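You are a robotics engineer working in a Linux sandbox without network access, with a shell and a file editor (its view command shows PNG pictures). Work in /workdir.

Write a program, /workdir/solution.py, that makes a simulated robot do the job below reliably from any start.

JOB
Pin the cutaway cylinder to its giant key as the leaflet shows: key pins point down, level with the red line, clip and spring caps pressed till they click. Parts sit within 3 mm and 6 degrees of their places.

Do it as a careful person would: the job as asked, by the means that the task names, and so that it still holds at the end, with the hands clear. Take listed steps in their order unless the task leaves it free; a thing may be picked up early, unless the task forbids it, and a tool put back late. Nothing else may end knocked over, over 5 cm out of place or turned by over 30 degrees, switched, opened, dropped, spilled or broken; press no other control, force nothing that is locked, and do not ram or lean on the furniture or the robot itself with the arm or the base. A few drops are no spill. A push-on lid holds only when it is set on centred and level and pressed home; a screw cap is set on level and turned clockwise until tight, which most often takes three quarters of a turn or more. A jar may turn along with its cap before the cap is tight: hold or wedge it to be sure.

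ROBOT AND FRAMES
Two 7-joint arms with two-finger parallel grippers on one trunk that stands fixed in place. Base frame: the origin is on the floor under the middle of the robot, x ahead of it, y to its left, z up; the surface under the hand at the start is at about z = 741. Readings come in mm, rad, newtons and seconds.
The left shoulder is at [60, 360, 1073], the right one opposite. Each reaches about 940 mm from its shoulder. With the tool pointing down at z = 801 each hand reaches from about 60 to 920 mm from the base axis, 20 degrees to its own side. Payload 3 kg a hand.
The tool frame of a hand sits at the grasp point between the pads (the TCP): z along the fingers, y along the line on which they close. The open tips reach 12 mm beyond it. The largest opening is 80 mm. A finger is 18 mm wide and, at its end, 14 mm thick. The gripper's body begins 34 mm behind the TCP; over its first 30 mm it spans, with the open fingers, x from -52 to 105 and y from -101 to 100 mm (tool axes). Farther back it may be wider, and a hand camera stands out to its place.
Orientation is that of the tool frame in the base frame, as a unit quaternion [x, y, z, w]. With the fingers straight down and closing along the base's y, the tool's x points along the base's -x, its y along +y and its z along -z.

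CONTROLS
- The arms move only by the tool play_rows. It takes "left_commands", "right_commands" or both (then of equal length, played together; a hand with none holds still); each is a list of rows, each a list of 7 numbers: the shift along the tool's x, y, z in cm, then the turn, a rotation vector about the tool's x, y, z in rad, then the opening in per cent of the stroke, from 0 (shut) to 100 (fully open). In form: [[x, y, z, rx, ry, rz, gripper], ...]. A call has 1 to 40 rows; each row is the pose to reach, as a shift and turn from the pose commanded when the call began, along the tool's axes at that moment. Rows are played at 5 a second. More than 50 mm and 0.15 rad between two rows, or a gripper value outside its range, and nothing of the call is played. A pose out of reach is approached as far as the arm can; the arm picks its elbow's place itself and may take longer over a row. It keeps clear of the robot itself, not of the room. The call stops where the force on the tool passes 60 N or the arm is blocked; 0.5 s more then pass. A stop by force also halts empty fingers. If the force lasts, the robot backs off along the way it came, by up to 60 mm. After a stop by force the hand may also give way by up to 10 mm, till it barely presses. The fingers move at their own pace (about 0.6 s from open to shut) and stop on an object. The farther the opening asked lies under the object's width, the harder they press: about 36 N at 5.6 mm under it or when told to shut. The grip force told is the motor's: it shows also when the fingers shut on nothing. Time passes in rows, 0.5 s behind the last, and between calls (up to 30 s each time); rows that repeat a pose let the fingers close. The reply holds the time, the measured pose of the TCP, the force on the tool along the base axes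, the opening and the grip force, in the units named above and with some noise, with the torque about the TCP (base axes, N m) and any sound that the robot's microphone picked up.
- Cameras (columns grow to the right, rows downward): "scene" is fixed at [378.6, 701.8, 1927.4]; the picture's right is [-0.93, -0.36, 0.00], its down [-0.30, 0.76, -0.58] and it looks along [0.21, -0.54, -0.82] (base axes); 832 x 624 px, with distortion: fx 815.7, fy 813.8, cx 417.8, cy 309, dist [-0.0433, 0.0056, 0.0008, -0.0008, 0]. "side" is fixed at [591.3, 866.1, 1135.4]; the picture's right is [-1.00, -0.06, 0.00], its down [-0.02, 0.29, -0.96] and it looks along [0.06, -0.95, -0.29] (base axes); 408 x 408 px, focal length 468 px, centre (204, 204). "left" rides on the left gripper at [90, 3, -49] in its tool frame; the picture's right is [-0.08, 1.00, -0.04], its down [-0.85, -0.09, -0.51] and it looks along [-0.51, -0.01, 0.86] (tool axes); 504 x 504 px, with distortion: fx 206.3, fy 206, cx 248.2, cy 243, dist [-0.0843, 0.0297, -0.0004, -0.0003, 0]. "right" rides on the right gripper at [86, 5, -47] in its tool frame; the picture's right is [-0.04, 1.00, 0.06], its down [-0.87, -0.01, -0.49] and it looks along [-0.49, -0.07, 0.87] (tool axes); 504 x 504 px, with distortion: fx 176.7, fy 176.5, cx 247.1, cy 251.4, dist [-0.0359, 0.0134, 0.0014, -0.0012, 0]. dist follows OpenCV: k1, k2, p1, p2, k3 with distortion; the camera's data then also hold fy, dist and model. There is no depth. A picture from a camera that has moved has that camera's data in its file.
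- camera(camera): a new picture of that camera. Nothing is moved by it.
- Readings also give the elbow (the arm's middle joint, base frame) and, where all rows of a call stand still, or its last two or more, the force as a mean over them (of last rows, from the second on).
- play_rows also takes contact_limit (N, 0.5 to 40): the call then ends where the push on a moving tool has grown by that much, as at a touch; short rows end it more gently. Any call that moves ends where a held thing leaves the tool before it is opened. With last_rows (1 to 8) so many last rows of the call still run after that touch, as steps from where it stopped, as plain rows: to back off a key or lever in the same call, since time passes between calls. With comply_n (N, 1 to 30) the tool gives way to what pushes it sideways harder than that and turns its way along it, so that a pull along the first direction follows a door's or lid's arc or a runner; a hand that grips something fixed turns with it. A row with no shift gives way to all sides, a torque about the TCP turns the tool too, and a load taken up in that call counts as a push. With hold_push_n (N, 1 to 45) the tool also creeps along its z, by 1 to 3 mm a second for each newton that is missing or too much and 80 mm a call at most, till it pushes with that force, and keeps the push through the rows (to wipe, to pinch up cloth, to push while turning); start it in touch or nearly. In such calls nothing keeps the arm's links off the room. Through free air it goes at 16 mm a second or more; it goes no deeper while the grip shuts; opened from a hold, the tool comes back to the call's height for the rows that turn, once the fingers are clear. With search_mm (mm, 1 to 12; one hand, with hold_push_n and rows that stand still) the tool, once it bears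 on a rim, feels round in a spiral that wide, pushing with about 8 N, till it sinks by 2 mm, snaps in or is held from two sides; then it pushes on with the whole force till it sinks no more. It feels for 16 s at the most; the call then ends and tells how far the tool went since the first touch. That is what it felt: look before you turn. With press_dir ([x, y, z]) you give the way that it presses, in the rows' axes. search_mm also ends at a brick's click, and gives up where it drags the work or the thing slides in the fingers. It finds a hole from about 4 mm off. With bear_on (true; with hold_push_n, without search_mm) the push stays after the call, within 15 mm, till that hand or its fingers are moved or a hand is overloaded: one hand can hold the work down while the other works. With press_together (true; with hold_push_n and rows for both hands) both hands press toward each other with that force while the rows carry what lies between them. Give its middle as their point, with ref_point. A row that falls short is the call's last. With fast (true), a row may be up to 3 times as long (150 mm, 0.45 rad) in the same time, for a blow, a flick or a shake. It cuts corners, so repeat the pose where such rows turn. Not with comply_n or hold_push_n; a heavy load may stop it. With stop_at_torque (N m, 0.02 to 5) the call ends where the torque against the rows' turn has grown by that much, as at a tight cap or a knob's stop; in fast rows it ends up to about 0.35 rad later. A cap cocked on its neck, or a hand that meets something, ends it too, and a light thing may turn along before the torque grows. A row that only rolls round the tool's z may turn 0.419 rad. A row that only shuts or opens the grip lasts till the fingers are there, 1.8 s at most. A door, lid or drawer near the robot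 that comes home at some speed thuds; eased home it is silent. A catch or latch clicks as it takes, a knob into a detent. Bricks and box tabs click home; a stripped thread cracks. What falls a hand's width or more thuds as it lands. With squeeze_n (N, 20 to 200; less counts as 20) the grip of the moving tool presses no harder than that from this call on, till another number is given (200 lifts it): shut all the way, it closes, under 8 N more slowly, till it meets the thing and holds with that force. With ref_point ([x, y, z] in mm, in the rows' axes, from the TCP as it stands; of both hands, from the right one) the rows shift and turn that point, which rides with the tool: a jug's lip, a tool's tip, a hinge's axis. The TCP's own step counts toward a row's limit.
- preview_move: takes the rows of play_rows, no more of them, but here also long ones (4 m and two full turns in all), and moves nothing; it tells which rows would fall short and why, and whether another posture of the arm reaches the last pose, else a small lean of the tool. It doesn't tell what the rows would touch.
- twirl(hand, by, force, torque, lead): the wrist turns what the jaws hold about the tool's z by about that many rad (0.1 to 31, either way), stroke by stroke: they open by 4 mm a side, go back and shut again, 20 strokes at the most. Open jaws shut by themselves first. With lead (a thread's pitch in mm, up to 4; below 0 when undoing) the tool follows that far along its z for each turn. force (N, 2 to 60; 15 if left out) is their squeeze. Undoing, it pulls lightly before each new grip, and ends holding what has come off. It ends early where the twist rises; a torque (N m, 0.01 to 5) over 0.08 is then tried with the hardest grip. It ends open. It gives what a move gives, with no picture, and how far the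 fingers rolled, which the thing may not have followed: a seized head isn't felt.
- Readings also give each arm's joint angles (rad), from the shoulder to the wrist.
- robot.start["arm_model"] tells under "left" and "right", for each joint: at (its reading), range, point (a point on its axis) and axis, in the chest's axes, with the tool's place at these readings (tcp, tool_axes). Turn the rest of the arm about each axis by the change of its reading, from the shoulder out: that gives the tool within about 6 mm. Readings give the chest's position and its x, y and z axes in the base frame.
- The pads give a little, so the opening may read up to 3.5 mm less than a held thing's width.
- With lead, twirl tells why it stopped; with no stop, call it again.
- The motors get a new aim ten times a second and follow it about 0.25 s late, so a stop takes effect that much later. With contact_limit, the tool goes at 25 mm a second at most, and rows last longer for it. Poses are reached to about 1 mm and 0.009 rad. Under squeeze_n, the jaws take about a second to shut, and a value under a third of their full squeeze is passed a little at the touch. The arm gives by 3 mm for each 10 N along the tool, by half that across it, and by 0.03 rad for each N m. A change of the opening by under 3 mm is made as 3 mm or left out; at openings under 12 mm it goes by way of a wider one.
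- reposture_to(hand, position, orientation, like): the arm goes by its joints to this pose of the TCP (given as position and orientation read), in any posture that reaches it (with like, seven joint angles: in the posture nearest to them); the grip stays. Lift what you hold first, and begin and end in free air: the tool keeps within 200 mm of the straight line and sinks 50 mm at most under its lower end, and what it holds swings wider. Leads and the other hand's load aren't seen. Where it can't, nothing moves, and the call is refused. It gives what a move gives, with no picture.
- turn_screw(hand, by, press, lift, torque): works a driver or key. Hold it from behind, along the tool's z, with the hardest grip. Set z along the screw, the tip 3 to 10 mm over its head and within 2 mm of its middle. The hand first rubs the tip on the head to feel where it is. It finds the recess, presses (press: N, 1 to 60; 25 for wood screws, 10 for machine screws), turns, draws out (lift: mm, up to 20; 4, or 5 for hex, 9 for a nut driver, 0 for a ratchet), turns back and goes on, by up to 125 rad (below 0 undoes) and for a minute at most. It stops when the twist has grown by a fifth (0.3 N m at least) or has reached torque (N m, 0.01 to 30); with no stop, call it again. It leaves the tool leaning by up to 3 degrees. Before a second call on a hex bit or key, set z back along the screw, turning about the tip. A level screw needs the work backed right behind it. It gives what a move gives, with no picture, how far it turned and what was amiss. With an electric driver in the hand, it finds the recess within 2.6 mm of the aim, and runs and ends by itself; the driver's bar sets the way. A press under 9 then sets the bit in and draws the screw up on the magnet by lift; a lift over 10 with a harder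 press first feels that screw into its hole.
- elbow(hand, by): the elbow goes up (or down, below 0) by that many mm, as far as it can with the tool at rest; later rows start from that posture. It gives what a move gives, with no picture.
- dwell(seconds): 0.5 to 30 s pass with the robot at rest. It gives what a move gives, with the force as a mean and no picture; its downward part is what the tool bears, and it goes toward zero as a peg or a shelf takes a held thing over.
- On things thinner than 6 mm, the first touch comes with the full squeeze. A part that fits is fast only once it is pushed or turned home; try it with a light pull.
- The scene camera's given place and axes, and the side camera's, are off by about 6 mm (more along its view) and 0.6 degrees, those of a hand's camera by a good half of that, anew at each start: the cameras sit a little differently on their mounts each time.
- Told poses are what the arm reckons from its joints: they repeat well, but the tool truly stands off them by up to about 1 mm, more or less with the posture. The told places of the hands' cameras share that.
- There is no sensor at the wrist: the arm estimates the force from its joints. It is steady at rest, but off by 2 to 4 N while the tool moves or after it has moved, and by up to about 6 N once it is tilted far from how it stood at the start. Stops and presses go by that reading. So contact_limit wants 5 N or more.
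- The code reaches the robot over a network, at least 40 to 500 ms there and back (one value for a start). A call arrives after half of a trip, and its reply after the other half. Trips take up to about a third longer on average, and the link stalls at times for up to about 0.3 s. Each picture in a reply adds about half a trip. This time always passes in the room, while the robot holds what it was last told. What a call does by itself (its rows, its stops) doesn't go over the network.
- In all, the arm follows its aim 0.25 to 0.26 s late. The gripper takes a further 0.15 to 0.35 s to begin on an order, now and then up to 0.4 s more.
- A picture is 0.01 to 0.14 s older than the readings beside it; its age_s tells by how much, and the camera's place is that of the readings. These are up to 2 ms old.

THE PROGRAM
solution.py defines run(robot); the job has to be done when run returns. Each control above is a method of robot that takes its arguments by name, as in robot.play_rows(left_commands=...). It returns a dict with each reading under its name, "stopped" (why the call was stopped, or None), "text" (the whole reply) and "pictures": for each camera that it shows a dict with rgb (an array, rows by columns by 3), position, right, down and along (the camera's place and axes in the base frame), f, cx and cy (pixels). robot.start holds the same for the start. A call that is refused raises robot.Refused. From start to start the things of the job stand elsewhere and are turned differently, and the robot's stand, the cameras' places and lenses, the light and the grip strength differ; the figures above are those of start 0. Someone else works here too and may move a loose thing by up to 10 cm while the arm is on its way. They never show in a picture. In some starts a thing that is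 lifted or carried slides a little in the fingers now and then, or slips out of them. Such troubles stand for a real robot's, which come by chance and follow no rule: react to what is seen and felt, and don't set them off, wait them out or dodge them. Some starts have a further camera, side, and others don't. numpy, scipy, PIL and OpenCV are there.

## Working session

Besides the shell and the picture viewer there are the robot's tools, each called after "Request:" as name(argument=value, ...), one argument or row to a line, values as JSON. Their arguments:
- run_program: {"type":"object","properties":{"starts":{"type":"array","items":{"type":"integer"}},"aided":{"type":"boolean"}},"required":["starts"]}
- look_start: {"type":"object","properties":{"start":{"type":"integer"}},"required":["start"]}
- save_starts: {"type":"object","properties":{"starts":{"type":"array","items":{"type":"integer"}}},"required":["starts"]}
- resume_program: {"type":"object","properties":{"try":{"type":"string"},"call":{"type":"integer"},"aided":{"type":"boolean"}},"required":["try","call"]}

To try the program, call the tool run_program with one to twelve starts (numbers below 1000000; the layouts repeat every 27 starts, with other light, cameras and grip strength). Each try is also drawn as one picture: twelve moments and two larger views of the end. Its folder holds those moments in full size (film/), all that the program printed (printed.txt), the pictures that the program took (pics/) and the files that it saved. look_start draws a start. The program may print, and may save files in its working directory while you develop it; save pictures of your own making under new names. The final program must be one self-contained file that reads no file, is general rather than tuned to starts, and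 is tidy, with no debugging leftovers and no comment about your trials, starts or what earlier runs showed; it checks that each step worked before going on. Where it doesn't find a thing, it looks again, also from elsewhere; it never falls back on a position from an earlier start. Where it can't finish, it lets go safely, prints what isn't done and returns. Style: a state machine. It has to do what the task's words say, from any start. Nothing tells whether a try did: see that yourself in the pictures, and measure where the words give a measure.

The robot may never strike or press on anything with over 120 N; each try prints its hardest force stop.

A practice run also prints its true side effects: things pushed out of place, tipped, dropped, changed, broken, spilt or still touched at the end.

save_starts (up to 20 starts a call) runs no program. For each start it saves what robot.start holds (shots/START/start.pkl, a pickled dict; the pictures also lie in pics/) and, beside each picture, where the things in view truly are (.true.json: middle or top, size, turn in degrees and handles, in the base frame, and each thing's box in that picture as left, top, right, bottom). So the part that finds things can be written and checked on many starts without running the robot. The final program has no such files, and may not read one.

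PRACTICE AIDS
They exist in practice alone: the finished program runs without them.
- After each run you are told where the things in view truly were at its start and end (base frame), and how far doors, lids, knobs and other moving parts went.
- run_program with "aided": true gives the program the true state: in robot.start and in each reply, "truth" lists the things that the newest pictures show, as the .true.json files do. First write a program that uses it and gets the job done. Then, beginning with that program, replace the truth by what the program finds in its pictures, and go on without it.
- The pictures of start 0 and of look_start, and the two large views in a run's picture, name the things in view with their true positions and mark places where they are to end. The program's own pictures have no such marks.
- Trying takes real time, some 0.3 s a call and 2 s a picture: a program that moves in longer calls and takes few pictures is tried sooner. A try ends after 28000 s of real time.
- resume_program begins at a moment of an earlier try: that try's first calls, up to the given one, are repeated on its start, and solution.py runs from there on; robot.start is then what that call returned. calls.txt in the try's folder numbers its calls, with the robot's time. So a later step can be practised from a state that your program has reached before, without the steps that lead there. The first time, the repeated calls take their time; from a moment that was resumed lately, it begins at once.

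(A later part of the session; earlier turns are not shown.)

```bash
cd /workdir && sed -n 290,540p src/50_parts.py
```

```text
                arm.move(arm.aim - 40 * arm.R @ Z)
                return True
        arm.move(self.pose(GROOVE_Y + 5, 112), step=10)
        return False

    def press(self):
        R = attitude(self.H.yaw - 90, 15)
        home = self.H.at(0, END + 1.2, AXIS + CLIP_TOP) - R @ FAR_CORNER
        self.body = self.body.moved(self.seat(), self.H.R)
        self.arm.opening = 0
        self.arm.move((home + 42 * Z + 15 * self.H.R @ Y, R))
        return self.push_home(home + low_corner(R), R)

    def check(self):
        self.arm.move(self.arm.aim + 25 * self.H.R @ Y)
        view = self.bench.look_from(self.arm, (-15, 135, 125), -75, 22)
        fit([view], {self.body: (1, 0.1, 1, 0, 5, 0)}, [self.H])
        note("clip seat", (self.body.support, self.H.local(self.body.p), np.degrees(rotvec(self.H.R.T @ self.body.R))))
        return self.body.support > 0.35


class Key(Part):
    HOME = (-80, -314, 35.6)

    def __init__(self, bench):
        H = bench.housing[bench.right]
        super().__init__(bench, "key", "key", bench.right, Body(key_shape(), H.p + H.R @ self.HOME, H.R, H.scale))
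        self.cradle = Body(cradle_shape(), self.body.p, H.R, H.scale)
        bench.fixtures.append(self.cradle)
        self.cuts = None

    def seat(self):
        return self.H.at(0, -END, KEYWAY_Z)

    def measure(self, views, freedom):
        """Fits the key near its supposed pose, and reads from its cuts which pin goes where."""
        key, others = self.body, [self.cradle, self.H]
        score = search(views, key, grid(span(10, 1), span(10, 1), span(4, 1)), others=others)
        fit(views, {key: (3, 3, 3, *freedom)}, others)
        note("key", (score, key.support, self.H.local(key.p), np.degrees(rotvec(self.H.R.T @ key.R))))
        if score < 0.3 or key.support < 0.45:
            return False
        if self.cuts is None:
            near = grid([0], span(1, 0.5), span(1, 0.5))
            scores = {cuts: matches(views, Body(key_shape(cuts, outline=False), key.p, key.R, key.scale), near).max()
                      for cuts in itertools.permutations(KEY_PINS)}
            self.cuts = max(scores, key=scores.get)
            note("cuts", (self.cuts, sorted(scores.values())[-2:]))
            key.shape = key_shape(self.cuts)
        return True

    def locate(self):
        self.bench.park(self.watcher)
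        poses = ((-75, -250, 130), 0, 8), ((-130, -250, 80), 0, 38), ((-90, -320, 110), 15, 15)
        if not self.measure([self.bench.look_from(self.arm, *pose) for pose in poses], (1, 0.3, 0.5)):
            return False
        self.cradle.p = self.first.p = self.body.p
        return self.plan()

    def seek(self):
        """Looks for the key standing in its cradle, on the table or in the keyway."""
        H, finds = self.H, []
        self.bench.park(self.watcher)
        self.bench.rise(self.arm)
        poses = ((-40, -230, 160), 0, 8), ((-110, -230, 120), 0, 30), ((-20, -320, 140), 60, 20)
        views = [self.bench.look_from(self.arm, *pose) for pose in poses]
        for (height, pitch), yaw in itertools.product(((self.HOME[2], 0), (25, -4), (KEYWAY_Z, 0)), span(16, 2)):
            key = self.body.moved(H.at(-40, -240, height), H.R @ turn(Z, yaw) @ turn(X, pitch))
            shifts = grid(span(120, 2.5), span(160, 4), [0]) @ H.R.T @ key.R
            finds.append(Find(search(views, key, shifts, blur=1.6, most=70), self.arm, key))
        self.body = max(finds, key=lambda find: find.score).body
        return self.measure(views, (3, 1, 2))

    def plan(self):
        key = self.body
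        self.grip = Grip(key.at(0, -35, 4), attitude(key.yaw + 90, 30 + np.degrees(key.R[2, 1])), 30, (5, 5), key)
        return True

    def pick(self):
        if not self.close_on():
            return False
        if not self.entered():
            self.arm.move(self.grip.p + (self.H.at(z=72) - self.body.p) * Z, step=7)
        return True

    def pose(self, depth, aside=0.0, up=0.0):
        R = self.H.R @ self.held.R.T
        return self.H.at(aside, depth - END - KEY_TIP, KEYWAY_Z + up) - R @ self.held.p, R

    def offset(self):
        """How far the key is aside of the keyway, into it, and above it."""
        return (self.arm.p - self.pose(0)[0]) @ self.H.R / self.H.scale

    def entered(self):
        aside, depth, up = self.offset()
        return depth > 5 and np.hypot(aside, up) < 10

    def align(self):
        if self.entered():
            return True
        aside, depth, _ = self.offset()
        self.arm.move(self.pose(min(depth, -14), aside, 22), self.pose(-14, 0, 22), self.pose(-14, 0, 5), step=20)
        seen = self.gauge((-105, -100, 115), -22, 32)
        self.bench.park(self.watcher)
        return seen is not None

    def insert(self):
        arm = self.arm
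        for aside in (0, 0.7, -0.7, 1.4, -1.4, 2.1, -2.1, 2.8, -2.8):
            if not self.entered():
                arm.move(self.pose(-4, aside), step=4)
                arm.settle(self.pose(-4, aside)[0], axes=(X, Z))
                arm.move(self.pose(9, aside), step=1.5, contact_limit=7)
        if not self.entered():
            return False
        for depth, limit in ((max(self.offset()[1], 70), 12), (KEY_TIP + 6, 12), (KEY_TIP + 6, 25), (KEY_TIP + 8, 40)):
            arm.move(self.pose(depth), step=5, contact_limit=limit)
            if note("key depth", self.offset()[1]) > KEY_TIP - 1.8:
                arm.set_opening(24)
                arm.move(arm.aim - 60 * arm.R @ Z, step=15)
                return True
        arm.move(self.pose(-14), step=8)
        return False

    def check(self):
        view = self.bench.look_from(self.arm, (-60, -100, 135), 10, 25)
        self.body = key = self.body.moved(self.seat(), self.H.R)
        search([view], key, grid([0], np.arange(-12, 2, 0.5), span(1, 0.5)), others=[self.H])
        fit([view], {key: (0.1, 2, 1, 1, 0, 0)}, [self.H])
        note("key seat", (key.support, key.local(self.seat())))
        return key.support > 0.3 and key.local(self.seat())[1] < 2.5


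class Pin(Part):
    """A key pin or a driver pin."""

    FEELERS = ((0, 0), (-1, 0), (1, 0), (0, -1), (0, 1), (-2, 0), (2, 0), (-1, 1), (1, -1), (1, 1), (-1, -1))
    thickness, finger_gap = 2 * PIN_R, 1.5

    def __init__(self, bench, kind, arm, body, rack):
        name = {"cap": "spring cap", "driver": "driver pin"}.get(kind, f"{kind} key pin")
        super().__init__(bench, kind, name, arm, body)
        self.rack, self.length, self.point = rack, LENGTH[kind], PIN_POINT * (kind in KEY_PINS)
        self.grip_length = (-CAP_HEAD if kind == "cap" else self.point - self.length, -0.5)
        self.bore = self.mouth = None

    def seat(self):
        return self.H.at(0, self.bore, SHEAR + self.length * (self.kind == "driver"))

    def locate(self):
        self.bench.park(self.watcher)
        if not self.plan():
            return False
        self.arm.opening = 50
        self.bench.travel(self.arm, self.grip.p + 55 * Z, self.grip.R)
        near = grid(span(2, 0.5), span(2, 0.5), [0])
        return note("there", matches([self.bench.look(self.arm)], self.body, near, [self.rack]).max()) > 0.3

    def holds(self):
        """Grips across the top end, with every lean to the pin at which the hand reaches the bore."""
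        arm, body = self.arm, self.body
        axis, upright = body.R[:, 2], body.R[2, 2] > 0.98
        if upright:
            yaws = (0, 13, -13, 35, 50, 60, 70, 90, -35, -60)
            bodies = [body.moved(R=turn(Z, self.H.yaw - arm.sign * yaw)) for yaw in yaws]
        else:
            side = unit(np.cross(Z, axis) + 1e-6 * Y)
            bodies = [body.moved(R=np.c_[np.cross(y, axis), y, axis]) for y in (side, -side)]
            if self.kind == "driver":
                bodies += [b.moved(b.at(z=-self.length), b.R @ turn(Y, 180)) for b in bodies]
        for body, lean in itertools.product(bodies, range(3, 48, 2)):
            if arm.can_reach(self.H.at(0, self.bore, TOP + 12), attitude(self.H.yaw - arm.sign * 60, lean - 3)):
                depth = min(self.length - self.point - 11, 14, -self.grip_length[0]) + lean / 15
                p = body.p - body.R[:, 2] * (depth + low_corner(attitude(0, lean))[2])
                yield body, p, body.R @ attitude(0, lean), lean, 1.0 if upright else 4.0

    def pose(self, height, aside=(0, 0)):
        """The hand's pose that holds the part upright with its lower end this high over the bore."""
        steep = self.held.R[2, 2] < -0.8
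        upright = turn(Z, self.H.yaw - self.arm.sign * (60 if steep else 52))
        R = upright @ self.held.R.T
        return self.mouth + upright @ [*aside, height] - R @ self.held.at(z=-self.length), R

    def watching(self):
        return (-104, self.bore - self.arm.sign * 60, 125), self.arm.sign * 30, 35

    def align(self):
        self.mouth = self.H.at(0, self.bore, TOP)
        self.bench.travel(self.arm, *self.pose(18), self.held)
        seen = self.gauge(*self.watching())
        if seen:
            self.mouth = seen.at(0, self.bore, TOP)
        return seen is not None and self.held.R[2, 2] < -0.55

    def insert(self):
        arm = self.arm
        arm.clicked = False
        level, R = self.pose(0)
        deepest = self.mouth[2] + self.finger_gap - (level + low_corner(R))[2]
        entry = max(-5 - self.point, deepest)
        for aside in self.FEELERS:
            arm.move(self.pose(2, aside), step=5)
            arm.settle(self.pose(2, aside)[0])
            arm.move(self.pose(entry, aside), step=1.5, contact_limit=10)
            if note("entry", (aside, (arm.p - level) @ R @ self.held.R))[1][2] < entry + 2.2:
                arm.move(self.pose(deepest, aside), step=4, contact_limit=12)
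                note("deep", (arm.p[2] - level[2], deepest))
                self.body = self.body.moved(self.mouth + 14 * Z, self.H.R)
                arm.set_opening(arm.width + 7)
                arm.move(arm.aim + 30 * Z, step=10)
                return True
        return False

    def check(self):
        """In the bore's slot, the pin's colour has to end at the height where its top belongs."""
        top = self.bench.housing[self.watcher].placed(self.H.local(self.seat()) / self.H.scale)
        patches = [top + grid([-6], y + span(1, 1), side * np.arange(3, 7.5)) @ self.H.R.T
                   for y, side in ((0, -1), (0, 1), (9, 1))]
        # Brass tinges even an empty slot red and yellow.
        least = 0.21 if self.kind in ("red", "yellow") else 0.07
        place, yaw, lean = self.watching()
        for back in (0, 25):
            view = self.bench.look_from(self.watcher, place - back * X, yaw, lean)
            below, above, wall = (np.median(view.colours(patch), 0) for patch in patches)
            if note("colour", (below - above) / wall @ unit(np.subtract(TINT[self.kind], 1 / 3)) - least) > 0:
                self.body = self.body.moved(self.seat(), self.H.R)
                return True
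        return False


class Cap(Pin):
    thickness, finger_gap = 2 * CAP_R, 5.5

    def seat(self):
        return self.H.at(0, self.bore, TOP + CAP_HEAD)

    def press(self):
        for lean in range(5, 40):
            R = attitude(self.H.yaw - self.arm.sign * 60, lean)
            if self.arm.can_reach(self.seat() - low_corner(R) - 30 * Z, R):
                break
        return self.push_home(self.seat(), R)

    def check(self):
        self.body = self.body.moved(self.seat(), self.H.R)
        view = self.bench.look_from(self.watcher, *self.watching())
        return note("cap seat", matches([view], self.body, grid(*[span(2.5, 0.5)] * 3), [self.H]).max()) > 0.15
```

```bash
cd /workdir && cat src/10_shapes.py
```

```text
# ---------------------------------------------------------------- shapes
# The kit's measures for a bore pitch of 25; the true size is fitted as one common scale.

BORES = (50.0, 25.0, 0.0, -25.0, -50.0)
BORE_R, CUT_X, BACK_X = 6.85, -5.25, 11.1
TOP, SHEAR, AXIS, END = 131.4, 86.0, 57.7, 77.8
KEYWAY_Z, GROOVE_Y = 50.1, 81.3
KEY_TIP, KEY_CUT_0, BOW_Y, BOW_R, BLADE = 144.0, 78.3, -28.7, 26.9, 14.55
CLIP_R, CLIP_TOP, CLIP_TAB = 26.1, 38.6, 11.1
PIN_R, PIN_POINT, CAP_R, CAP_HEAD, SPRING_R = 6.35, 6.0, 9.05, 11.5, 5.75
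LENGTH = {"red": 26.3, "blue": 30.1, "yellow": 33.9, "green": 37.8, "purple": 41.6,
          "driver": 22.8, "cap": 33.7}
KEY_PINS = ("red", "blue", "yellow", "green", "purple")
RACK_PITCH, RACK_FLOOR = 43.75, 4.2
FINGER_TIP, FINGER_HALF = 11.5, 9.0
TINT = {"red": (0.56, 0.23, 0.21), "blue": (0.25, 0.30, 0.45), "yellow": (0.49, 0.39, 0.12),
        "green": (0.27, 0.45, 0.28), "purple": (0.35, 0.255, 0.395), "driver": (0.455, 0.37, 0.175),
        "cap": (0.35, 0.335, 0.315), "clip": (0.57, 0.28, 0.15)}


class Shape:
    """Edge points with their directions, round shafts, solids, and core points that show the colour."""

    def __init__(self, spacing=3.0):
        self.spacing = spacing
        self.points, self.ways = np.zeros((0, 3)), np.zeros((0, 3))
        self.shafts, self.solids, self.core = [], [], None

    def add(self, points, ways):
        self.points = np.vstack([self.points, points])
        self.ways = np.vstack([self.ways, ways])

    def line(self, *corners):
        for a, b in itertools.pairwise(np.array(corners, float)):
            n = int(np.linalg.norm(b - a) / self.spacing)
            if n:
                self.add(a + np.outer((np.arange(n) + 1) / (n + 1), b - a), np.tile(unit(b - a), (n, 1)))

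    def arc(self, centre, u, v, radius, first=0, last=360):
        n = max(2, int(np.radians(last - first) * radius / self.spacing))
        a = np.radians(first + (last - first) * (np.arange(n) + 0.5) / n)[:, None]
        self.add(centre + radius * (np.cos(a) * u + np.sin(a) * v), np.cos(a) * v - np.sin(a) * u)

    def box(self, a, b, round_about=None):
        """A solid box, or the cylinder in it about the axis with the given number."""
        a, b = np.array(a, float), np.array(b, float)
        self.solids.append(((a + b) / 2, abs(b - a) / 2, round_about))

    def shaft(self, top, length, radius, end_radius=None):
        self.shafts.append((top, length, radius, end_radius or radius))
        inner = (end_radius or radius) - 1
        self.box(top + (-inner, -inner, -length), top + (inner, inner, -0.3), 2)

    def pin(self, kind, top):
        length = LENGTH[kind]
        if kind == "cap":
            self.arc(top, X, Y, CAP_R - 1)
            self.shaft(top, CAP_HEAD, CAP_R)
            self.shaft(top - CAP_HEAD * Z, length - CAP_HEAD, SPRING_R)
        elif kind == "driver":
            self.arc(top, X, Y, PIN_R - 1)
            self.arc(top - (length - 0.3) * Z, X, Y, PIN_R - 0.7)
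            self.shaft(top, length - 0.3, PIN_R)
        else:
            self.arc(top, X, Y, PIN_R - 0.6)
            self.shaft(top, length - PIN_POINT, PIN_R)
            self.shaft(top - (length - PIN_POINT) * Z, PIN_POINT, PIN_R, 1.5)

    def edges(self, eye):
        points, ways = [self.points], [self.ways]
        for top, length, radius, end_radius in self.shafts:
            shares, (x, y, _) = np.arange(1.5, length - 0.9, self.spacing) / length, eye - top
            off = np.arccos(min(1.0, radius / np.hypot(x, y)))
            for a in np.arctan2(y, x) + np.array([off, -off]):
                out = np.array([np.cos(a), np.sin(a), 0])
                side = (end_radius - radius) * out - length * Z
                points.append(top + radius * out + np.outer(shares, side))
                ways.append(np.tile(unit(side), (len(shares), 1)))
        return np.vstack(points), np.vstack(ways)

    def skin(self, step):
        """Points all over the solids, at most step apart."""
        patches = []
        for centre, half, axis in self.solids:
            ticks = [np.linspace(-1, 1, int(2 * h / step) + 2) for h in half]
            cube = np.vstack([grid(*ticks[:i], [-1, 1], *ticks[i + 1:]) for i in range(3)])
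            if axis is not None:
                across = np.arange(3) != axis
                cube[:, across] = unit(cube[:, across]) * abs(cube[:, across]).max(1, keepdims=True)
            patches.append(centre + cube * half)
        return np.vstack(patches)

    def hides(self, eye, points, margin):
        hidden = np.zeros(len(points), bool)
        ray = points - eye + 1e-9
        for centre, half, axis in self.solids:
            half, start = half + margin, eye - centre
            t = np.stack([(-half - start) / ray, (half - start) / ray])
            enter, leave = t.min(0).max(1), t.max(0).min(1)
            if axis is not None:
                across = [i for i in range(3) if i != axis]
                s, r = start[across], ray[:, across]
                a, b = (r * r).sum(1), r @ s
                root = np.sqrt(np.maximum(b * b - a * (s @ s - half[across[0]] ** 2), 0))
                enter, leave = np.maximum(enter, (-b - root) / a), np.minimum(leave, (-b + root) / a)
            hidden |= (enter < leave) & (enter < 1) & (enter > 0)
        return hidden


def housing_shape():
    s = Shape()
    slot, ring, wall = 4.45, 39.3, 69.2
    s.line((CUT_X, END, TOP), (BACK_X, END, TOP), (BACK_X, -END, TOP), (CUT_X, -END, TOP))
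    for y in BORES:
        s.arc((0, y, TOP), X, Y, BORE_R, -125, 125)
        for side in (-slot, slot):
            s.line((CUT_X, y + side, 65), (CUT_X, y + side, TOP - 3))
    for y in BORES[1:]:
        for z in (TOP, 64.5):
            s.line((CUT_X, y + slot, z), (CUT_X, y + 25 - slot, z))
    s.line((CUT_X, -60, 28.2), (CUT_X, 60, 28.2))
    for side in (-1, 1):
        for x in (CUT_X, BACK_X):
            s.line((x, side * END, 98), (x, side * END, TOP))
        s.arc((0, side * END, AXIS), X, Z, ring, 100, 238)
        s.arc((0, side * END, AXIS), X, Z, ring, -58, 72)
        s.arc((0, side * wall, AXIS), X, Z, ring, 100, 238)
        s.box((-ring, side * wall, AXIS - ring), (ring, side * END, AXIS + ring), 1)
        s.line((side * 3.1, -END, KEYWAY_Z - 15.4), (side * 3.1, -END, KEYWAY_Z + 15.4))
        s.line((-3.1, -END, KEYWAY_Z + side * 15.4), (3.1, -END, KEYWAY_Z + side * 15.4))
    s.arc((0, -END, AXIS), X, Z, 28.5)
    for y in (84.8, 89.8):
        s.arc((0, y, AXIS), X, Z, 19.1)
    s.box((-19.1, 84.8, AXIS - 19.1), (19.1, 89.8, AXIS + 19.1), 1)
    s.box((CUT_X, -END, 17), (BACK_X, END, TOP))
    for x, z in ((28, 27), (37, 13)):
        s.box((0, -END, AXIS - z), (x, END, AXIS + z))
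    s.box((-50, -94, 0), (50, 94, 17))
    return s


def cut_height(kind):
    return SHEAR - LENGTH[kind] - KEYWAY_Z + 0.3


def key_shape(order=None, outline=True):
    """Origin in the middle of the shoulder, y to the tip; order names the pin of each cut."""
    s = Shape()
    half, shoulder = 2.5, 19.2
    for x in (-half, half) if outline else ():
        s.line((x, KEY_TIP - 9, 6.0), (x, KEY_TIP, -5.7), (x, KEY_TIP, -12.2))
        s.line((x, KEY_TIP - 3, -BLADE), (x, 0, -BLADE))
        s.line((x, 0, BLADE), (x, 6, BLADE))
        for side in (-1, 1):
            s.line((x, 0, side * BLADE), (x, 0, side * shoulder), (x, -9.5, side * shoulder))
        s.arc((x, BOW_Y, 0), Y, Z, BOW_R, 47, 313)
        s.arc((x, -42.1, 0), Y, Z, 6.0)
    s.box((-half, BOW_Y - BOW_R, -BOW_R), (half, BOW_Y + BOW_R, BOW_R), 0)
    s.box((-half, -10, -shoulder), (half, 0, shoulder))
    s.box((-half, 0, -BLADE), (half, KEY_TIP, -5.5))
    if order:
        y = np.arange(7.5, KEY_CUT_0 + BORES[0] + 3, 2.0)

        def profile(at):
            cuts = [cut_height(k) + np.maximum(abs(at - KEY_CUT_0 - b) - 3.5, 0) for k, b in zip(order, BORES)]
            return np.minimum(np.min(cuts, 0), BLADE)

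        before, z, after = profile(y - 0.7), profile(y), profile(y + 0.7)
        straight = abs(before + after - 2 * z) < 0.05
        for x in (-half, half):
            s.add(np.c_[0 * y + x, y, z][straight], unit(np.c_[0 * y, 0 * y + 1.4, after - before])[straight])
    return s


def cradle_shape():
    """The key's cradle, in the key's frame."""
    s = Shape()
    s.box((-15, 3, -36), (15, 123, -30))
    for y in (9, 117):
        s.box((-17, y - 6, -36), (17, y + 6, -2.5))
    return s


def clip_shape():
    """Origin in the middle of the ring, which stands across y with its tab up."""
    s = Shape(2.0)
    half = 2.6
    for y in (-half, half):
        s.line((-CLIP_TAB, y, 24), (-CLIP_TAB, y, CLIP_TOP), (CLIP_TAB, y, CLIP_TOP), (CLIP_TAB, y, 24))
        s.arc((0, y, 0), X, Z, CLIP_R, -46, 62)
        s.arc((0, y, 0), X, Z, CLIP_R, 118, 226)
        s.arc((0, y, 0), X, Z, 13.3, 0, 180)
        for side in (-1, 1):
            s.line((side * 13.3, y, 0), (side * 13.3, y, -11), (side * 15.7, y, -19))
    s.box((-CLIP_R, -half, -CLIP_R), (CLIP_R, half, CLIP_R), 1)
    s.box((-CLIP_TAB, -half, 0), (CLIP_TAB, half, CLIP_TOP))
    s.core = np.vstack([[turn(Y, a) @ Z * 20 for a in span(120, 15)], grid([-5, 5], [0], [27, 33])])
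    return s


def holder_shape():
    """The clip's holder, in the clip's frame."""
    s = Shape()
    s.box((-29, -16, -31), (29, 16, -26))
    for side in (-1, 1):
        s.box((-14, side * 4, -31), (14, side * 11, 16))
    return s


def pin_shape(kind):
    """A pin or spring cap, with its origin in the middle of its top."""
    s = Shape(1.5)
    s.pin(kind, np.zeros(3))
    spread, depth = (5, CAP_HEAD) if kind == "cap" else (2.5, LENGTH[kind])
    s.core = grid([-spread, spread], [-spread, spread], -np.linspace(2, depth - 2, 5))
    return s


def rack_shape(height):
    """Origin in the middle of the rack's top."""
    s = Shape(5.0)
    x, y = 13.6, 101.4
    s.line((-x, -y, 0), (-x, y, 0), (x, y, 0), (x, -y, 0), (-x, -y, 0))
    s.box((-x, -y, -height), (x, y, 0))
    return s


def hand_shape(opening):
    """The gripper in its tool frame; the edges are those of the pads."""
    s = Shape(1.5)
    for side in (-1, 1):
        pad, back, outer = (side * (opening / 2 + d) for d in (1.5, 9.0, 14.3))
        s.line((8.8, pad, 9.4), (8.8, back, 9.4), (8.8, back, -6), (-8.8, back, -6), (-8.8, pad, -6))
        s.box((-9, side * opening / 2, -6), (9, outer, 9.5))
        s.box((-10, back, -15), (10, outer + side * 7, -6))
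        s.box((-10.5, back + side * 3, -36), (10.5, outer + side * 12.5, -15))
    s.box((-20, -101, -60), (20, 101, -36))
    s.box((-32, -101, -110), (32, 101, -60))
    return s


@cache
def hand_bulk(opening):
    """Points on the fingers, the gripper's body, the camera and the wrist."""
    fingers, rest = Shape(), Shape()
    for side in (-1, 1):
        inner, outer = side * opening / 2, side * (opening / 2 + 14.3)
        fingers.box((-FINGER_HALF, inner, -5), (FINGER_HALF, outer, FINGER_TIP))
        fingers.box((-10, inner, -14), (10, outer + side * 7, -5))
        fingers.box((-11, inner, -34), (11, outer + side * 12.5, -14))
    for corners in (((-14, -97, -40), (14, 97, -34)), ((-19, -102, -62), (19, 102, -39)),
                    ((-31, -104, -105), (31, 104, -62)), ((-53, -18, -85), (-20, 18, -44)),
                    ((30, -12, -98), (80, 12, -66)), ((76, -18, -62), (101, 20, -47)),
                    ((76, -18, -82), (113, 20, -60)), ((-68, 15, -142), (-15, 72, -106))):
        rest.box(*corners)
    rest.box((-48, -48, -260), (48, 48, -103), 2)
    return np.vstack([fingers.skin(3), rest.skin(7)])


class Body:
    """A shape with a pose: in the base frame, or in the tool frame of the hand that holds it."""

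    def __init__(self, shape, p, R=None, scale=1.0, hand=None):
        self.shape, self.scale, self.hand = shape, scale, hand
        self.p, self.R = np.array(p, float), np.eye(3) if R is None else R.copy()
        self.support = 0.0

    def at(self, x=0.0, y=0.0, z=0.0):
        return self.p + self.R @ np.array([x, y, z]) * self.scale

    def moved(self, p=None, R=None):
        """A copy, with another place or other axes if given."""
        return Body(self.shape, self.p if p is None else p, self.R if R is None else R, self.scale, self.hand)

    def placed(self, points):
        return self.p + self.scale * points @ self.R.T

    def local(self, points):
        """The points along this body's axes, in true mm."""
        return (points - self.p) @ self.R

    def pose(self, view):
        if self.hand is None:
            return self.p, self.R
        p, R, _ = view.tools[self.hand]
        return p + R @ self.p, R @ self.R

    @property
    def middle(self):
        return self.placed(self.shape.core).mean(0)

    @property
    def yaw(self):
        return np.degrees(np.arctan2(-self.R[0, 1], self.R[1, 1]))


class Relief:
    """How high things stand on the table, mm by mm, each grown sideways by 2 mm.

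    The leaflet counts as a slope that begins at x = leaflet.
    """

    CORNER, SIZE = (-450, -650), (800, 1300)

    def __init__(self, housing, bodies, leaflet):
        self.frame, self.bodies = housing, [housing, *bodies]
        heights = np.zeros(self.SIZE, np.float32)
        for body in self.bodies:
            np.maximum.at(heights, *self.cells(body.placed(body.shape.skin(2))))
        self.heights = cv2.dilate(heights, cv2.getStructuringElement(cv2.MORPH_ELLIPSE, (5, 5)))
        x, y = (np.arange(n) + first for n, first in zip(self.SIZE, self.CORNER))
        self.heights = np.maximum(self.heights, np.outer(4 * (x - leaflet), abs(y) < 350))

    def cells(self, points):
        local = self.frame.local(points)
        index = np.clip(local[:, :2] - self.CORNER + 0.5, 0, np.subtract(self.SIZE, 1)).astype(int)
        return tuple(index.T), local[:, 2]

    def room(self, points):
        """How far each point is above what stands beneath it."""
        cells, z = self.cells(points)
        return z - self.heights[cells]
```

```bash
cd /workdir && cat src/20_vision.py; cat dev/hook.py dev/drop.py dev/mk.sh
```

```text
# ---------------------------------------------------------------- vision

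def sample(image, uv):
    flat = np.asarray(uv, np.float32).reshape(len(uv), -1, 2)
    return cv2.remap(image, flat, None, cv2.INTER_CUBIC).reshape(uv.shape[:-1] + image.shape[2:])


class View:
    """An undistorted picture with its camera. mount corrects the camera's told place and axes."""

    BORDER = 40

    def __init__(self, picture, mount, tools):
        self.picture, self.mount, self.tools = picture, mount, tools
        self.told_eye = np.array(picture["position"], float)
        u, _, vt = np.linalg.svd(np.array([picture[k] for k in ("right", "down", "along")], float).T)
        self.told_axes = u @ vt
        self.play, self.slack = np.zeros(6), 0.15
        lens = np.array([[picture["f"], 0, picture["cx"]],
                         [0, picture.get("fy", picture["f"]), picture["cy"]], [0, 0, 1.0]])
        self.K = lens + self.BORDER * np.outer(X + Y, Z)
        rgb = np.asarray(picture["rgb"], np.float32)
        rows, columns = rgb.shape[:2]
        mx, my = cv2.initUndistortRectifyMap(
            lens, np.array(picture.get("dist", np.zeros(5)), float), None, self.K,
            (columns + 2 * self.BORDER, rows + 2 * self.BORDER), cv2.CV_32FC1)
        self.rgb = cv2.remap(rgb * (100 / max(rgb.mean(), 1)), mx, my, cv2.INTER_CUBIC,
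                             borderMode=cv2.BORDER_REPLICATE)
        self.valid = (mx > 4) & (my > 4) & (mx < columns - 5) & (my < rows - 5)
        self.valid[[0, -1]] = self.valid[:, [0, -1]] = False
        self.smooth = cv2.GaussianBlur(self.rgb, (0, 0), 0.7)
        self.hands = [Body(hand_shape(opening), p, R) for p, R, opening in tools.values()]
        self.fields = {}

    @property
    def eye(self):
        return self.told_eye + self.told_axes @ (self.mount + self.play)[:3]

    @property
    def axes(self):
        return self.told_axes @ from_rotvec((self.mount + self.play)[3:])

    def project(self, points):
        q = (points - self.eye) @ self.axes @ self.K.T
        return q[..., :2] / np.maximum(q[..., 2:], 1.0)

    def ray(self, uv):
        return unit(np.c_[uv, np.ones(len(uv))] @ np.linalg.inv(self.K).T @ self.axes.T)

    def pixel(self, u, v):
        rows, columns = self.valid.shape
        return np.clip(v + 0.5, 0, rows - 1).astype(np.int32), np.clip(u + 0.5, 0, columns - 1).astype(np.int32)

    def sees(self, points, bodies=(), own=None):
        seen = self.valid[self.pixel(*self.project(points).T)]
        for body in [*bodies, *self.hands]:
            p, R = body.pose(self)
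            seen &= ~body.shape.hides((self.eye - p) @ R / body.scale, (points - p) @ R / body.scale,
                                      -0.15 if body is own else 1.2)
        return seen

    def edges(self, body):
        p, R = body.pose(self)
        points, ways = body.shape.edges((self.eye - p) @ R / body.scale)
        return p + body.scale * points @ R.T, ways @ R.T

    def colours(self, points):
        return sample(self.smooth, self.project(points))

    def likeness(self, kind, ground=()):
        """For each pixel, how much it is coloured like this kind of part (0 to 1).

        Grey, the table's colour and the colour at the points of ground count against it.
        """
        def tint(rgb):
            return rgb / np.maximum(rgb.sum(-1, keepdims=True), 1)

        table = np.median(self.smooth[:len(self.smooth) // 2].reshape(-1, 3), 0)
        if kind == "cap":
            return np.clip(2 - 2.5 * self.smooth.max(2) / table.max(), 0, 1)
        ground = np.median(self.colours(ground), 0) if len(ground) else table
        off, *plain = (np.linalg.norm(tint(self.smooth) - t, axis=2) ** 2
                       for t in (TINT[kind], 1 / 3, tint(table), tint(ground)))
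        plain = np.min(plain, 0)
        return (plain / (plain + off + 1e-4) * np.exp(-off / 0.2 ** 2)).astype(np.float32)

    def read(self, image, points):
        uv = self.project(points)
        return image[self.pixel(uv[..., 0], uv[..., 1])]

    def change(self, earlier):
        """For each pixel, how clearly it differs from an earlier picture from the same pose (0 to 1)."""
        warp = self.K @ self.told_axes.T @ earlier.told_axes @ np.linalg.inv(self.K)
        before = cv2.warpPerspective(earlier.smooth, warp, self.valid.shape[::-1], borderMode=cv2.BORDER_REPLICATE)
        now, before = (np.log(np.maximum(image, 0) + 15) for image in (self.smooth, before))
        before += np.median((now - before).reshape(-1, 3), 0)
        beyond = now - np.clip(now, cv2.erode(before, None), cv2.dilate(before, None))
        return np.minimum(np.linalg.norm(beyond, axis=2) / 0.3, 1)

    def field(self, blur):
        """Edge directions as complex numbers of the doubled angle, of length 1 on a clear edge."""
        if blur not in self.fields:
            image = cv2.GaussianBlur(self.rgb, (0, 0), blur)
            g = (cv2.Sobel(image, -1, 1, 0) + 1j * cv2.Sobel(image, -1, 0, 1)) / 8
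            self.fields[blur] = (g * g).sum(2) / ((abs(g) ** 2).sum(2) + (5 / blur) ** 2) * self.valid
        return self.fields[blur]

    def match(self, points, ways, shifts, blur):
        """For each shift of the edge points, the sum of their agreement with the picture."""
        to_picture = (self.axes @ self.K.T).astype(np.float32)
        base, d = (points - self.eye).astype(np.float32) @ to_picture, ways.astype(np.float32) @ to_picture
        scores = []
        for i in range(0, len(shifts), 2000):
            q = base + (shifts[i:i + 2000].astype(np.float32) @ to_picture)[:, None]
            depth = np.maximum(q[..., 2], 1)
            u, v = q[..., 0] / depth, q[..., 1] / depth
            a, b = d[:, 0] - u * d[:, 2], d[:, 1] - v * d[:, 2]
            f = self.field(blur)[self.pixel(u, v)]
            scores.append(((f.real * (b * b - a * a) - 2 * f.imag * a * b) / (a * a + b * b + 1e-6)).sum(1))
        return np.concatenate(scores)

    def nearest_edges(self, uv, normal, reach):
        """How far along each normal the likeliest edge lies, and how clear it is (0 to 1)."""
        steps = span(reach + 1.5, 0.5)
        along = np.c_[-normal[:, 1], normal[:, 0]]
        where = (uv[:, None, None] + steps[:, None, None] * normal[:, None, None]
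                 + span(1.2, 1.2)[:, None] * along[:, None, None])
        profile = sample(self.smooth, where).mean(2)
        change = profile[:, 2:] - profile[:, :-2]
        slope = np.linalg.norm(change - 0.4 * change.mean(2, keepdims=True), axis=2)
        a, b, c = slope[:, :-2], slope[:, 1:-1], slope[:, 2:]
        clear = b * b / (b * b + 16) * ((b >= a) & (b > c))
        k = (clear * b ** 0.3 * np.exp(-(steps[2:-2] / reach) ** 2)).argmax(1)
        i = np.arange(len(uv)), k
        return steps[2:-2][k] + 0.25 * (c[i] - a[i]) / np.maximum(2 * b[i] - a[i] - c[i], 1e-3), clear[i]


def matches(views, body, shifts, others=(), blur=1.2, most=200, least=10):
    """How well the body's edges agree with the views (at most 1), for each shift in its own axes."""
    total, count = np.zeros(len(shifts)), 0
    for view in views:
        p, R = body.pose(view)
        points, ways = view.edges(body)
        if abs(shifts).max() > 40:
            seen = ~body.shape.hides((view.eye - p) @ R / body.scale, (points - p) @ R / body.scale, -0.15)
        else:
            seen = view.sees(points, [body, *others], body)
        keep = np.flatnonzero(seen)[::seen.sum() // most + 1]
        total += view.match(points[keep], ways[keep], shifts @ R.T, blur)
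        count += len(keep)
    return total / max(count, least)


def search(views, body, shifts, turns=(np.eye(3),), others=(), blur=1.2, most=200):
    """Moves the body to the best of the shifts and turns (in its own axes); gives the match."""
    p0, R0 = body.p, body.R
    best = (-1.0, p0, R0)
    for T in turns:
        body.R = R0 @ T
        scores = matches(views, body, shifts @ T, others, blur, most)
        if scores.max() > best[0]:
            best = (scores.max(), p0 + R0 @ shifts[scores.argmax()], body.R)
    score, body.p, body.R = best
    return score


def off_colour(views, points, kind):
    """How far the colour at the points is from that of this kind of part."""
    colour = np.maximum(np.median(np.vstack([view.colours(points) for view in views]), 0), 1)
    return np.linalg.norm(colour / colour.sum() - TINT[kind])


def fit(views, loose, others=(), reaches=(4, 3, 2, 1.5, 1.5), calibrate=False, only=None):
    """Fits bodies to the edges in the views and notes in each the share of its edges found.

    loose maps each body to how far it may be off: three shifts and three turns (degrees) in its
    own axes, then its scale if that is open too. only may name the bodies to use in a view.
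    With calibrate, the cameras' mounts are fitted as well.
    """
    sigma, slots = [], {}

    def allow(thing, values):
        if id(thing) not in slots:
            slots[id(thing)] = slice(len(sigma), len(sigma) + len(values))
            sigma.extend([*values[:3], *np.radians(values[3:6]), *values[6:]])

    for body, values in loose.items():
        allow(body, (*values, 0)[:7])
    for view in views:
        allow(view, [view.slack] * 3 + [view.slack / 5] * 3)
        allow(view.mount, [4.0 * calibrate] * 3 + [0.5 * calibrate] * 3)
        view.play[:] = 0
    sigma = np.array(sigma)
    moved = np.zeros(len(sigma))
    for reach in reaches:
        rows, gaps, weights = [], [], []
        found = {body: [] for body in loose}
        for view in views:
            for body in (only or {}).get(view, loose):
                points, ways = view.edges(body)
                seen = view.sees(points, [*(only or {}).get(view, loose), *others], body)
                if seen.sum() < 3:
                    continue
                points, ways = points[seen], ways[seen]
                uv = view.project(points)
                along = unit(view.project(points + 0.1 * ways) - uv)
                normal = np.c_[along[:, 1], -along[:, 0]]
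                gap, clear = view.nearest_edges(uv, normal, reach)
                g = np.stack([((view.project(points + 0.01 * e) - uv) * normal).sum(1) * 100 for e in (X, Y, Z)], 1)
                p, R = body.pose(view)
                J = np.zeros((len(points), len(sigma)))
                J[:, slots[id(body)]] = np.c_[g @ R, np.cross(points - p, g) @ R, ((points - p) * g).sum(1)]
                camera = -np.c_[g @ view.axes, np.cross(points - view.eye, g) @ view.axes]
                J[:, slots[id(view)]] = J[:, slots[id(view.mount)]] = camera
                rows.append(J * sigma)
                gaps.append(gap)
                weights.append(clear)
                found[body].extend((abs(gap) < 0.9) & (clear > 0.35))
        for body, hits in found.items():
            body.support = sum(hits) / max(len(hits), 12)
        if not rows:
            return
        J, gap, clear = np.vstack(rows), np.concatenate(gaps), np.concatenate(weights)
        step = np.zeros(len(sigma))
        for width in (reach, reach / 2, reach / 3, reach / 3):
            w = 2 * clear / (1 + ((gap - J @ step) / width) ** 2) ** 1.5
            step = np.linalg.solve((J.T * w) @ J + np.eye(len(sigma)), J.T @ (w * gap) - moved)
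        moved += step
        step = step * sigma
        for body in loose:
            d = step[slots[id(body)]]
            body.p, body.R, body.scale = body.p + body.R @ d[:3], body.R @ from_rotvec(d[3:6]), body.scale * (1 + d[6])
        for view in views:
            view.play += step[slots[id(view)]]
        for mount in {id(view.mount): view.mount for view in views}.values():
            mount += step[slots[id(mount)]]


def recognise(views, body, kind, place, relief):
    """Moves a part's body to its likeliest pose near the place, however it lies; tells how well that fits."""
    ground = place + grid(span(60, 4), span(60, 4), [0])
    ground -= np.outer(relief.room(ground), Z)
    ground = ground[abs(relief.frame.local(ground)[:, 2] - 18) < 8]
    maps = [cv2.GaussianBlur(view.likeness(kind, ground), (0, 0), 2) for view in views]
    middle, others = body.shape.core.mean(0) * body.scale, relief.bodies
    core, skin = body.shape.core * body.scale - middle, body.shape.skin(3)
    flat = kind == "clip"

    def coloured(points):
        """For each point, the sum of its likeness over the views that see it, and their number."""
        seen = np.array([view.sees(points, others) for view in views])
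        return np.array([(seen * [view.read(image, points) for view, image in zip(views, maps)]).sum(0), seen.sum(0)])

    def colour_score(likeness, seen):
        return likeness.sum(0) / (seen.sum(0) + 4) / 3

    def unlikely(guess, rise=0.0):
        """A part doesn't sink into the table, and is askew only where it leans on something."""
        low = relief.frame.local(guess.placed(skin))[:, 2].min() + rise
        askew = 0.32 < abs(guess.R[2, 2]) < 0.99 and not flat
        return 0.05 * np.maximum(-1.5 - low, 0) + askew * np.where(low < 6, 0.12, 0.02)

    colours = coloured(place + grid(*[span(60, 2)] * 3)).reshape(2, 61, 61, 61)
    shifts, guesses = grid(span(26, 2), span(26, 2), span(16, 2)), []
    for tilt in range(0, 91 if flat or kind == "driver" else 181, 15):
        headings = np.linspace(0, 360, max(1, round(24 * np.sin(np.radians(tilt)))), endpoint=False)
        for heading, roll in itertools.product(headings[::1 + flat], range(0, 360, 20 if flat else 360)):
            R = turn(Z, heading) @ turn(Y, tilt) @ turn(Z, roll) @ turn(X, 90 * flat)
            guess = Body(body.shape, place - R @ middle, R, body.scale)
            i, j, k = (np.rint((shifts[:, None] + core @ R.T) / 2).astype(int) + 30).T
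            scores = colour_score(*colours[:, i, j, k]) - unlikely(guess, shifts[:, 2])
            keep = np.argsort(-scores)[:100 if flat else 600]
            scores = scores[keep] + matches(views, guess, shifts[keep] @ R, blur=1.6, most=60) / 1.5
            guess.p += shifts[keep[scores.argmax()]]
            guesses.append((scores.max(), guess))
    fitted = []
    for _, guess in sorted(guesses, key=lambda g: -g[0])[:16]:
        fit(views, {guess: (3, 3, 3, 6, 6, 6 * flat)}, others, (5, 4, 3, 2, 1.5))
        edges = matches(views, guess, np.zeros((1, 3)), others, least=30 * len(views))[0]
        points = guess.placed(body.shape.core)
        buried = np.mean(relief.room(points) < -2) > 0.6 and abs(guess.R[2, 2]) < 0.95
        fitted.append((edges / 1.5 + colour_score(*coloured(points)) - unlikely(guess) - 0.1 * buried, guess))
    score, best = max(fitted, key=lambda g: g[0])
    body.p, body.R = best.p, best.R
    return score


import pickle
np.set_printoptions(precision=2, suppress=True, linewidth=200, legacy='1.25')
SHOTS = []
JOB = []
CALLS = [0]
STATE = ['']
TRUTH = [None]
def note_text(r):
    print('  preview', r['text'].split('\n')[0][:150]); CALLS[0] += 1; return r
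def _fmt(v):
    if isinstance(v, (tuple, list)): return ' '.join(_fmt(x) for x in v)
    if isinstance(v, (float, np.floating)): return f'{v:.2f}'
    if isinstance(v, np.ndarray): return '[' + ' '.join(f'{x:.2f}' for x in v.ravel()) + ']'
    return str(v)
def note(label, value):
    print(label, _fmt(value))
    if label == 'inspect' and TRUTH[0]:
        q = JOB[0].part; T = [t for s in SHOTS[-3:] for t in s['truth'] if t['name'] == {'key': 'giant key'}.get(q.name, q.name)]
        if T:
            t = min(T, key=lambda t: np.linalg.norm(q.H.local(t['centre']) - value[3])); print('true', _fmt(q.H.local(t['centre'])), t['tilt'])
    return value
def note_state(job, state, action):
    JOB[:] = [job]
    if state == 'locate': print('=====', job.part.name, job.part.arm.side, getattr(job.part, 'bore', ''), 'call', CALLS[0], 'shot', len(SHOTS))
    if state in ('seek', 'gather', 'lay_down', 'review'): print('STATE', state, 'call', CALLS[0], 'shot', len(SHOTS))
    STATE[0] = state
    try: r = action()
    except Exception as e:
        print(type(e).__name__.upper(), state, e, 'call', CALLS[0]); raise
    if not r and state != 'choose': print('FAILED', state, 'call', CALLS[0], 'shot', len(SHOTS))
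    return r
_look = Bench.look
def _look2(self, arm):
    import sys
    v = _look(self, arm); CALLS[0] += 1
    f = sys._getframe(1); names = []
    while f and len(names) < 3:
        names.append(f.f_code.co_name); f = f.f_back
    part = JOB[0].part if JOB else None
    info = None
    if part is not None:
        info = dict(name=part.name, kind=getattr(part, 'kind', part.name), side=part.arm.side, bore=getattr(part, 'bore', None), body=(part.body.p.copy(), part.body.R.copy()),
                    held=part.held and (part.held.p.copy(), part.held.R.copy()))
    SHOTS.append({**v.picture, 'cam': arm.side, 'tools': v.tools, 'mount': arm.mount.copy(), 'tag': '/'.join(names), 'part': info,
                  'parts': [(getattr(q, 'kind', q.name), q.body.p.copy(), q.body.R.copy()) for q in self.parts if q is not part],
                  'fix': [(b.p.copy(), b.R.copy()) for b in self.fixtures], 'truth': TRUTH[0], 'H': {a.side: (h.p.copy(), h.R.copy(), h.scale) for a, h in self.housing.items()}})
    print('  shot', len(SHOTS) - 1, arm.side)
    return v
Bench.look = _look2
_play = Arm.play
def _play2(self, poses, **o):
    goal = poses[-1]
    try:
        return _play(self, poses, **o)
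    finally:
        r = self.readings; CALLS[0] += (len(poses) + 23) // 24
        extra = [l for l in r['text'].split('\n') if not l.startswith(('left_', 'right_', 'chest', 'clock', 'left joints', 'right joints', 'truth', 'stops so far'))]
        extra = [l.replace("the force on the tool changed by as much as was asked; the commanded pose now lies on the row's line, as far along as the tool got", 'TOUCH') for l in extra]
        H = JOB[0].bench.housing.get(self) if JOB else None; loc = (self.p - H.p) @ H.R if H else self.p
        print(f"  [{r['clock']}] {self.side[0]} at", _fmt(loc), 'err', _fmt(self.p - goal[0]), _fmt(np.degrees(rotvec(self.R @ goal[1].T))), 'f', self.force, 'w', self.width, o.get('contact_limit', ''), *extra)
        odd = [l for l in extra if 'TOUCH' not in l and l != 'heard: snap']
        if odd or (not o and np.linalg.norm(self.p - goal[0]) > 3): print('ODD', self.side, _fmt(loc), _fmt(self.p - goal[0]), *odd)
Arm.play = _play2
def run(robot):
    import contextlib
    class Wrap:
        def __getattr__(self, k, r=robot): return getattr(r, k)
        def camera(self, r=robot, **k):
            x = r.camera(**k); TRUTH[0] = x.get('truth'); return x
    robot = Wrap()
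    try:
        with open('log.txt', 'w', buffering=1) as f, contextlib.redirect_stdout(f):
            main(robot)
    finally:
        pickle.dump(SHOTS, open('shots.pkl', 'wb'))
def main(robot):
    rng=np.random.default_rng(int(abs(robot.start['pictures']['scene']['rgb'].sum())))
    job=Job(robot); dropped=set(); play=Arm.play
    def play3(self,poses,**o):
        q=job.part
        if self.holding and STATE[0]=='align' and not o and q not in dropped:
            dropped.add(q)
            if rng.random()<CHANCE.get(q.kind,CHANCE['pin']):
                k=rng.integers(0,min(len(poses)-2,26)); seg=poses[:k+3]; cmd=self.rows(seg+seg[-1:]*7)
                for r in list(cmd.values())[0][k:k+4]: r[6]=(self.width+18)/.8
                self.readings.update(robot.play_rows(**cmd)); CALLS[0]+=1
                self.aim,self.aim_R=seg[-1]; self.holding=False
                print('DROP at',_fmt(q.H.local(poses[k][0]))); raise Slipped
        return play(self,poses,**o)
    Arm.play=play3
    state='survey'; broken=set()
    while True:
        job.visits[state]+=1
        nxt=job.step(state)
        if state=='choose':
            if nxt=='stop': break
            if getattr(job.part,'bore',None) in broken: nxt='choose'
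            if job.part.kind==LAST: break
        elif nxt=='stop' or job.visits[nxt]>=4:
            print('DROP GIVEUP',job.part.name); broken.add(getattr(job.part,'bore',1))
            if job.part.arm.holding: job.step('lay_down')
            if job.part.kind=='key': break
            nxt='choose'
        state=nxt
    job.finish()
cd /workdir; cat src/*.py dev/hook.py dev/$1.py > solution.py; python3 dev/lint.py
```

```bash
cd /workdir && ls runs/022_start7 && grep -n -i -E "key|gauge" runs/022_start7/log.txt | cut -c1-200 | head -40
```

```text
calls.txt
film
film.png
log.txt
pics
printed.txt
shots.pkl
solution.py
81:gauge 0.43 0.84 [-0.10 0.31 0.15] [-2.86 -0.03 0.88] [-0.00 -0.15 0.00]
101:===== key right  call 84 shot 29
110:key 0.56 0.77 [-80.31 -311.92 34.28] [-0.17 -0.07 -0.13]
121:gauge 0.30 0.35 [0.54 -0.07 0.35] [-0.04 0.00 0.25] [0.10 -0.00 -0.01]
125:gauge 0.34 0.42 [0.63 0.30 0.06] [-0.07 -0.16 -0.19] [0.67 -0.00 -0.01]
160:gauge 0.31 0.39 [0.55 0.21 0.98] [0.01 -0.41 -0.10] [0.23 0.00 0.01]
164:gauge 0.33 0.35 [0.55 0.09 0.74] [-0.01 -0.26 0.04] [0.80 0.00 -0.01]
183:key 0.25 0.27 [47.17 -323.61 23.69] [-5.19 0.30 -3.11]
185:DROP GIVEUP key
188:Not done: key, blue key pin, purple key pin, green key pin, red key pin, yellow key pin, driver pin, driver pin, driver pin, driver pin, driver pin, spring cap, spring cap, spring cap, spring cap,
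```

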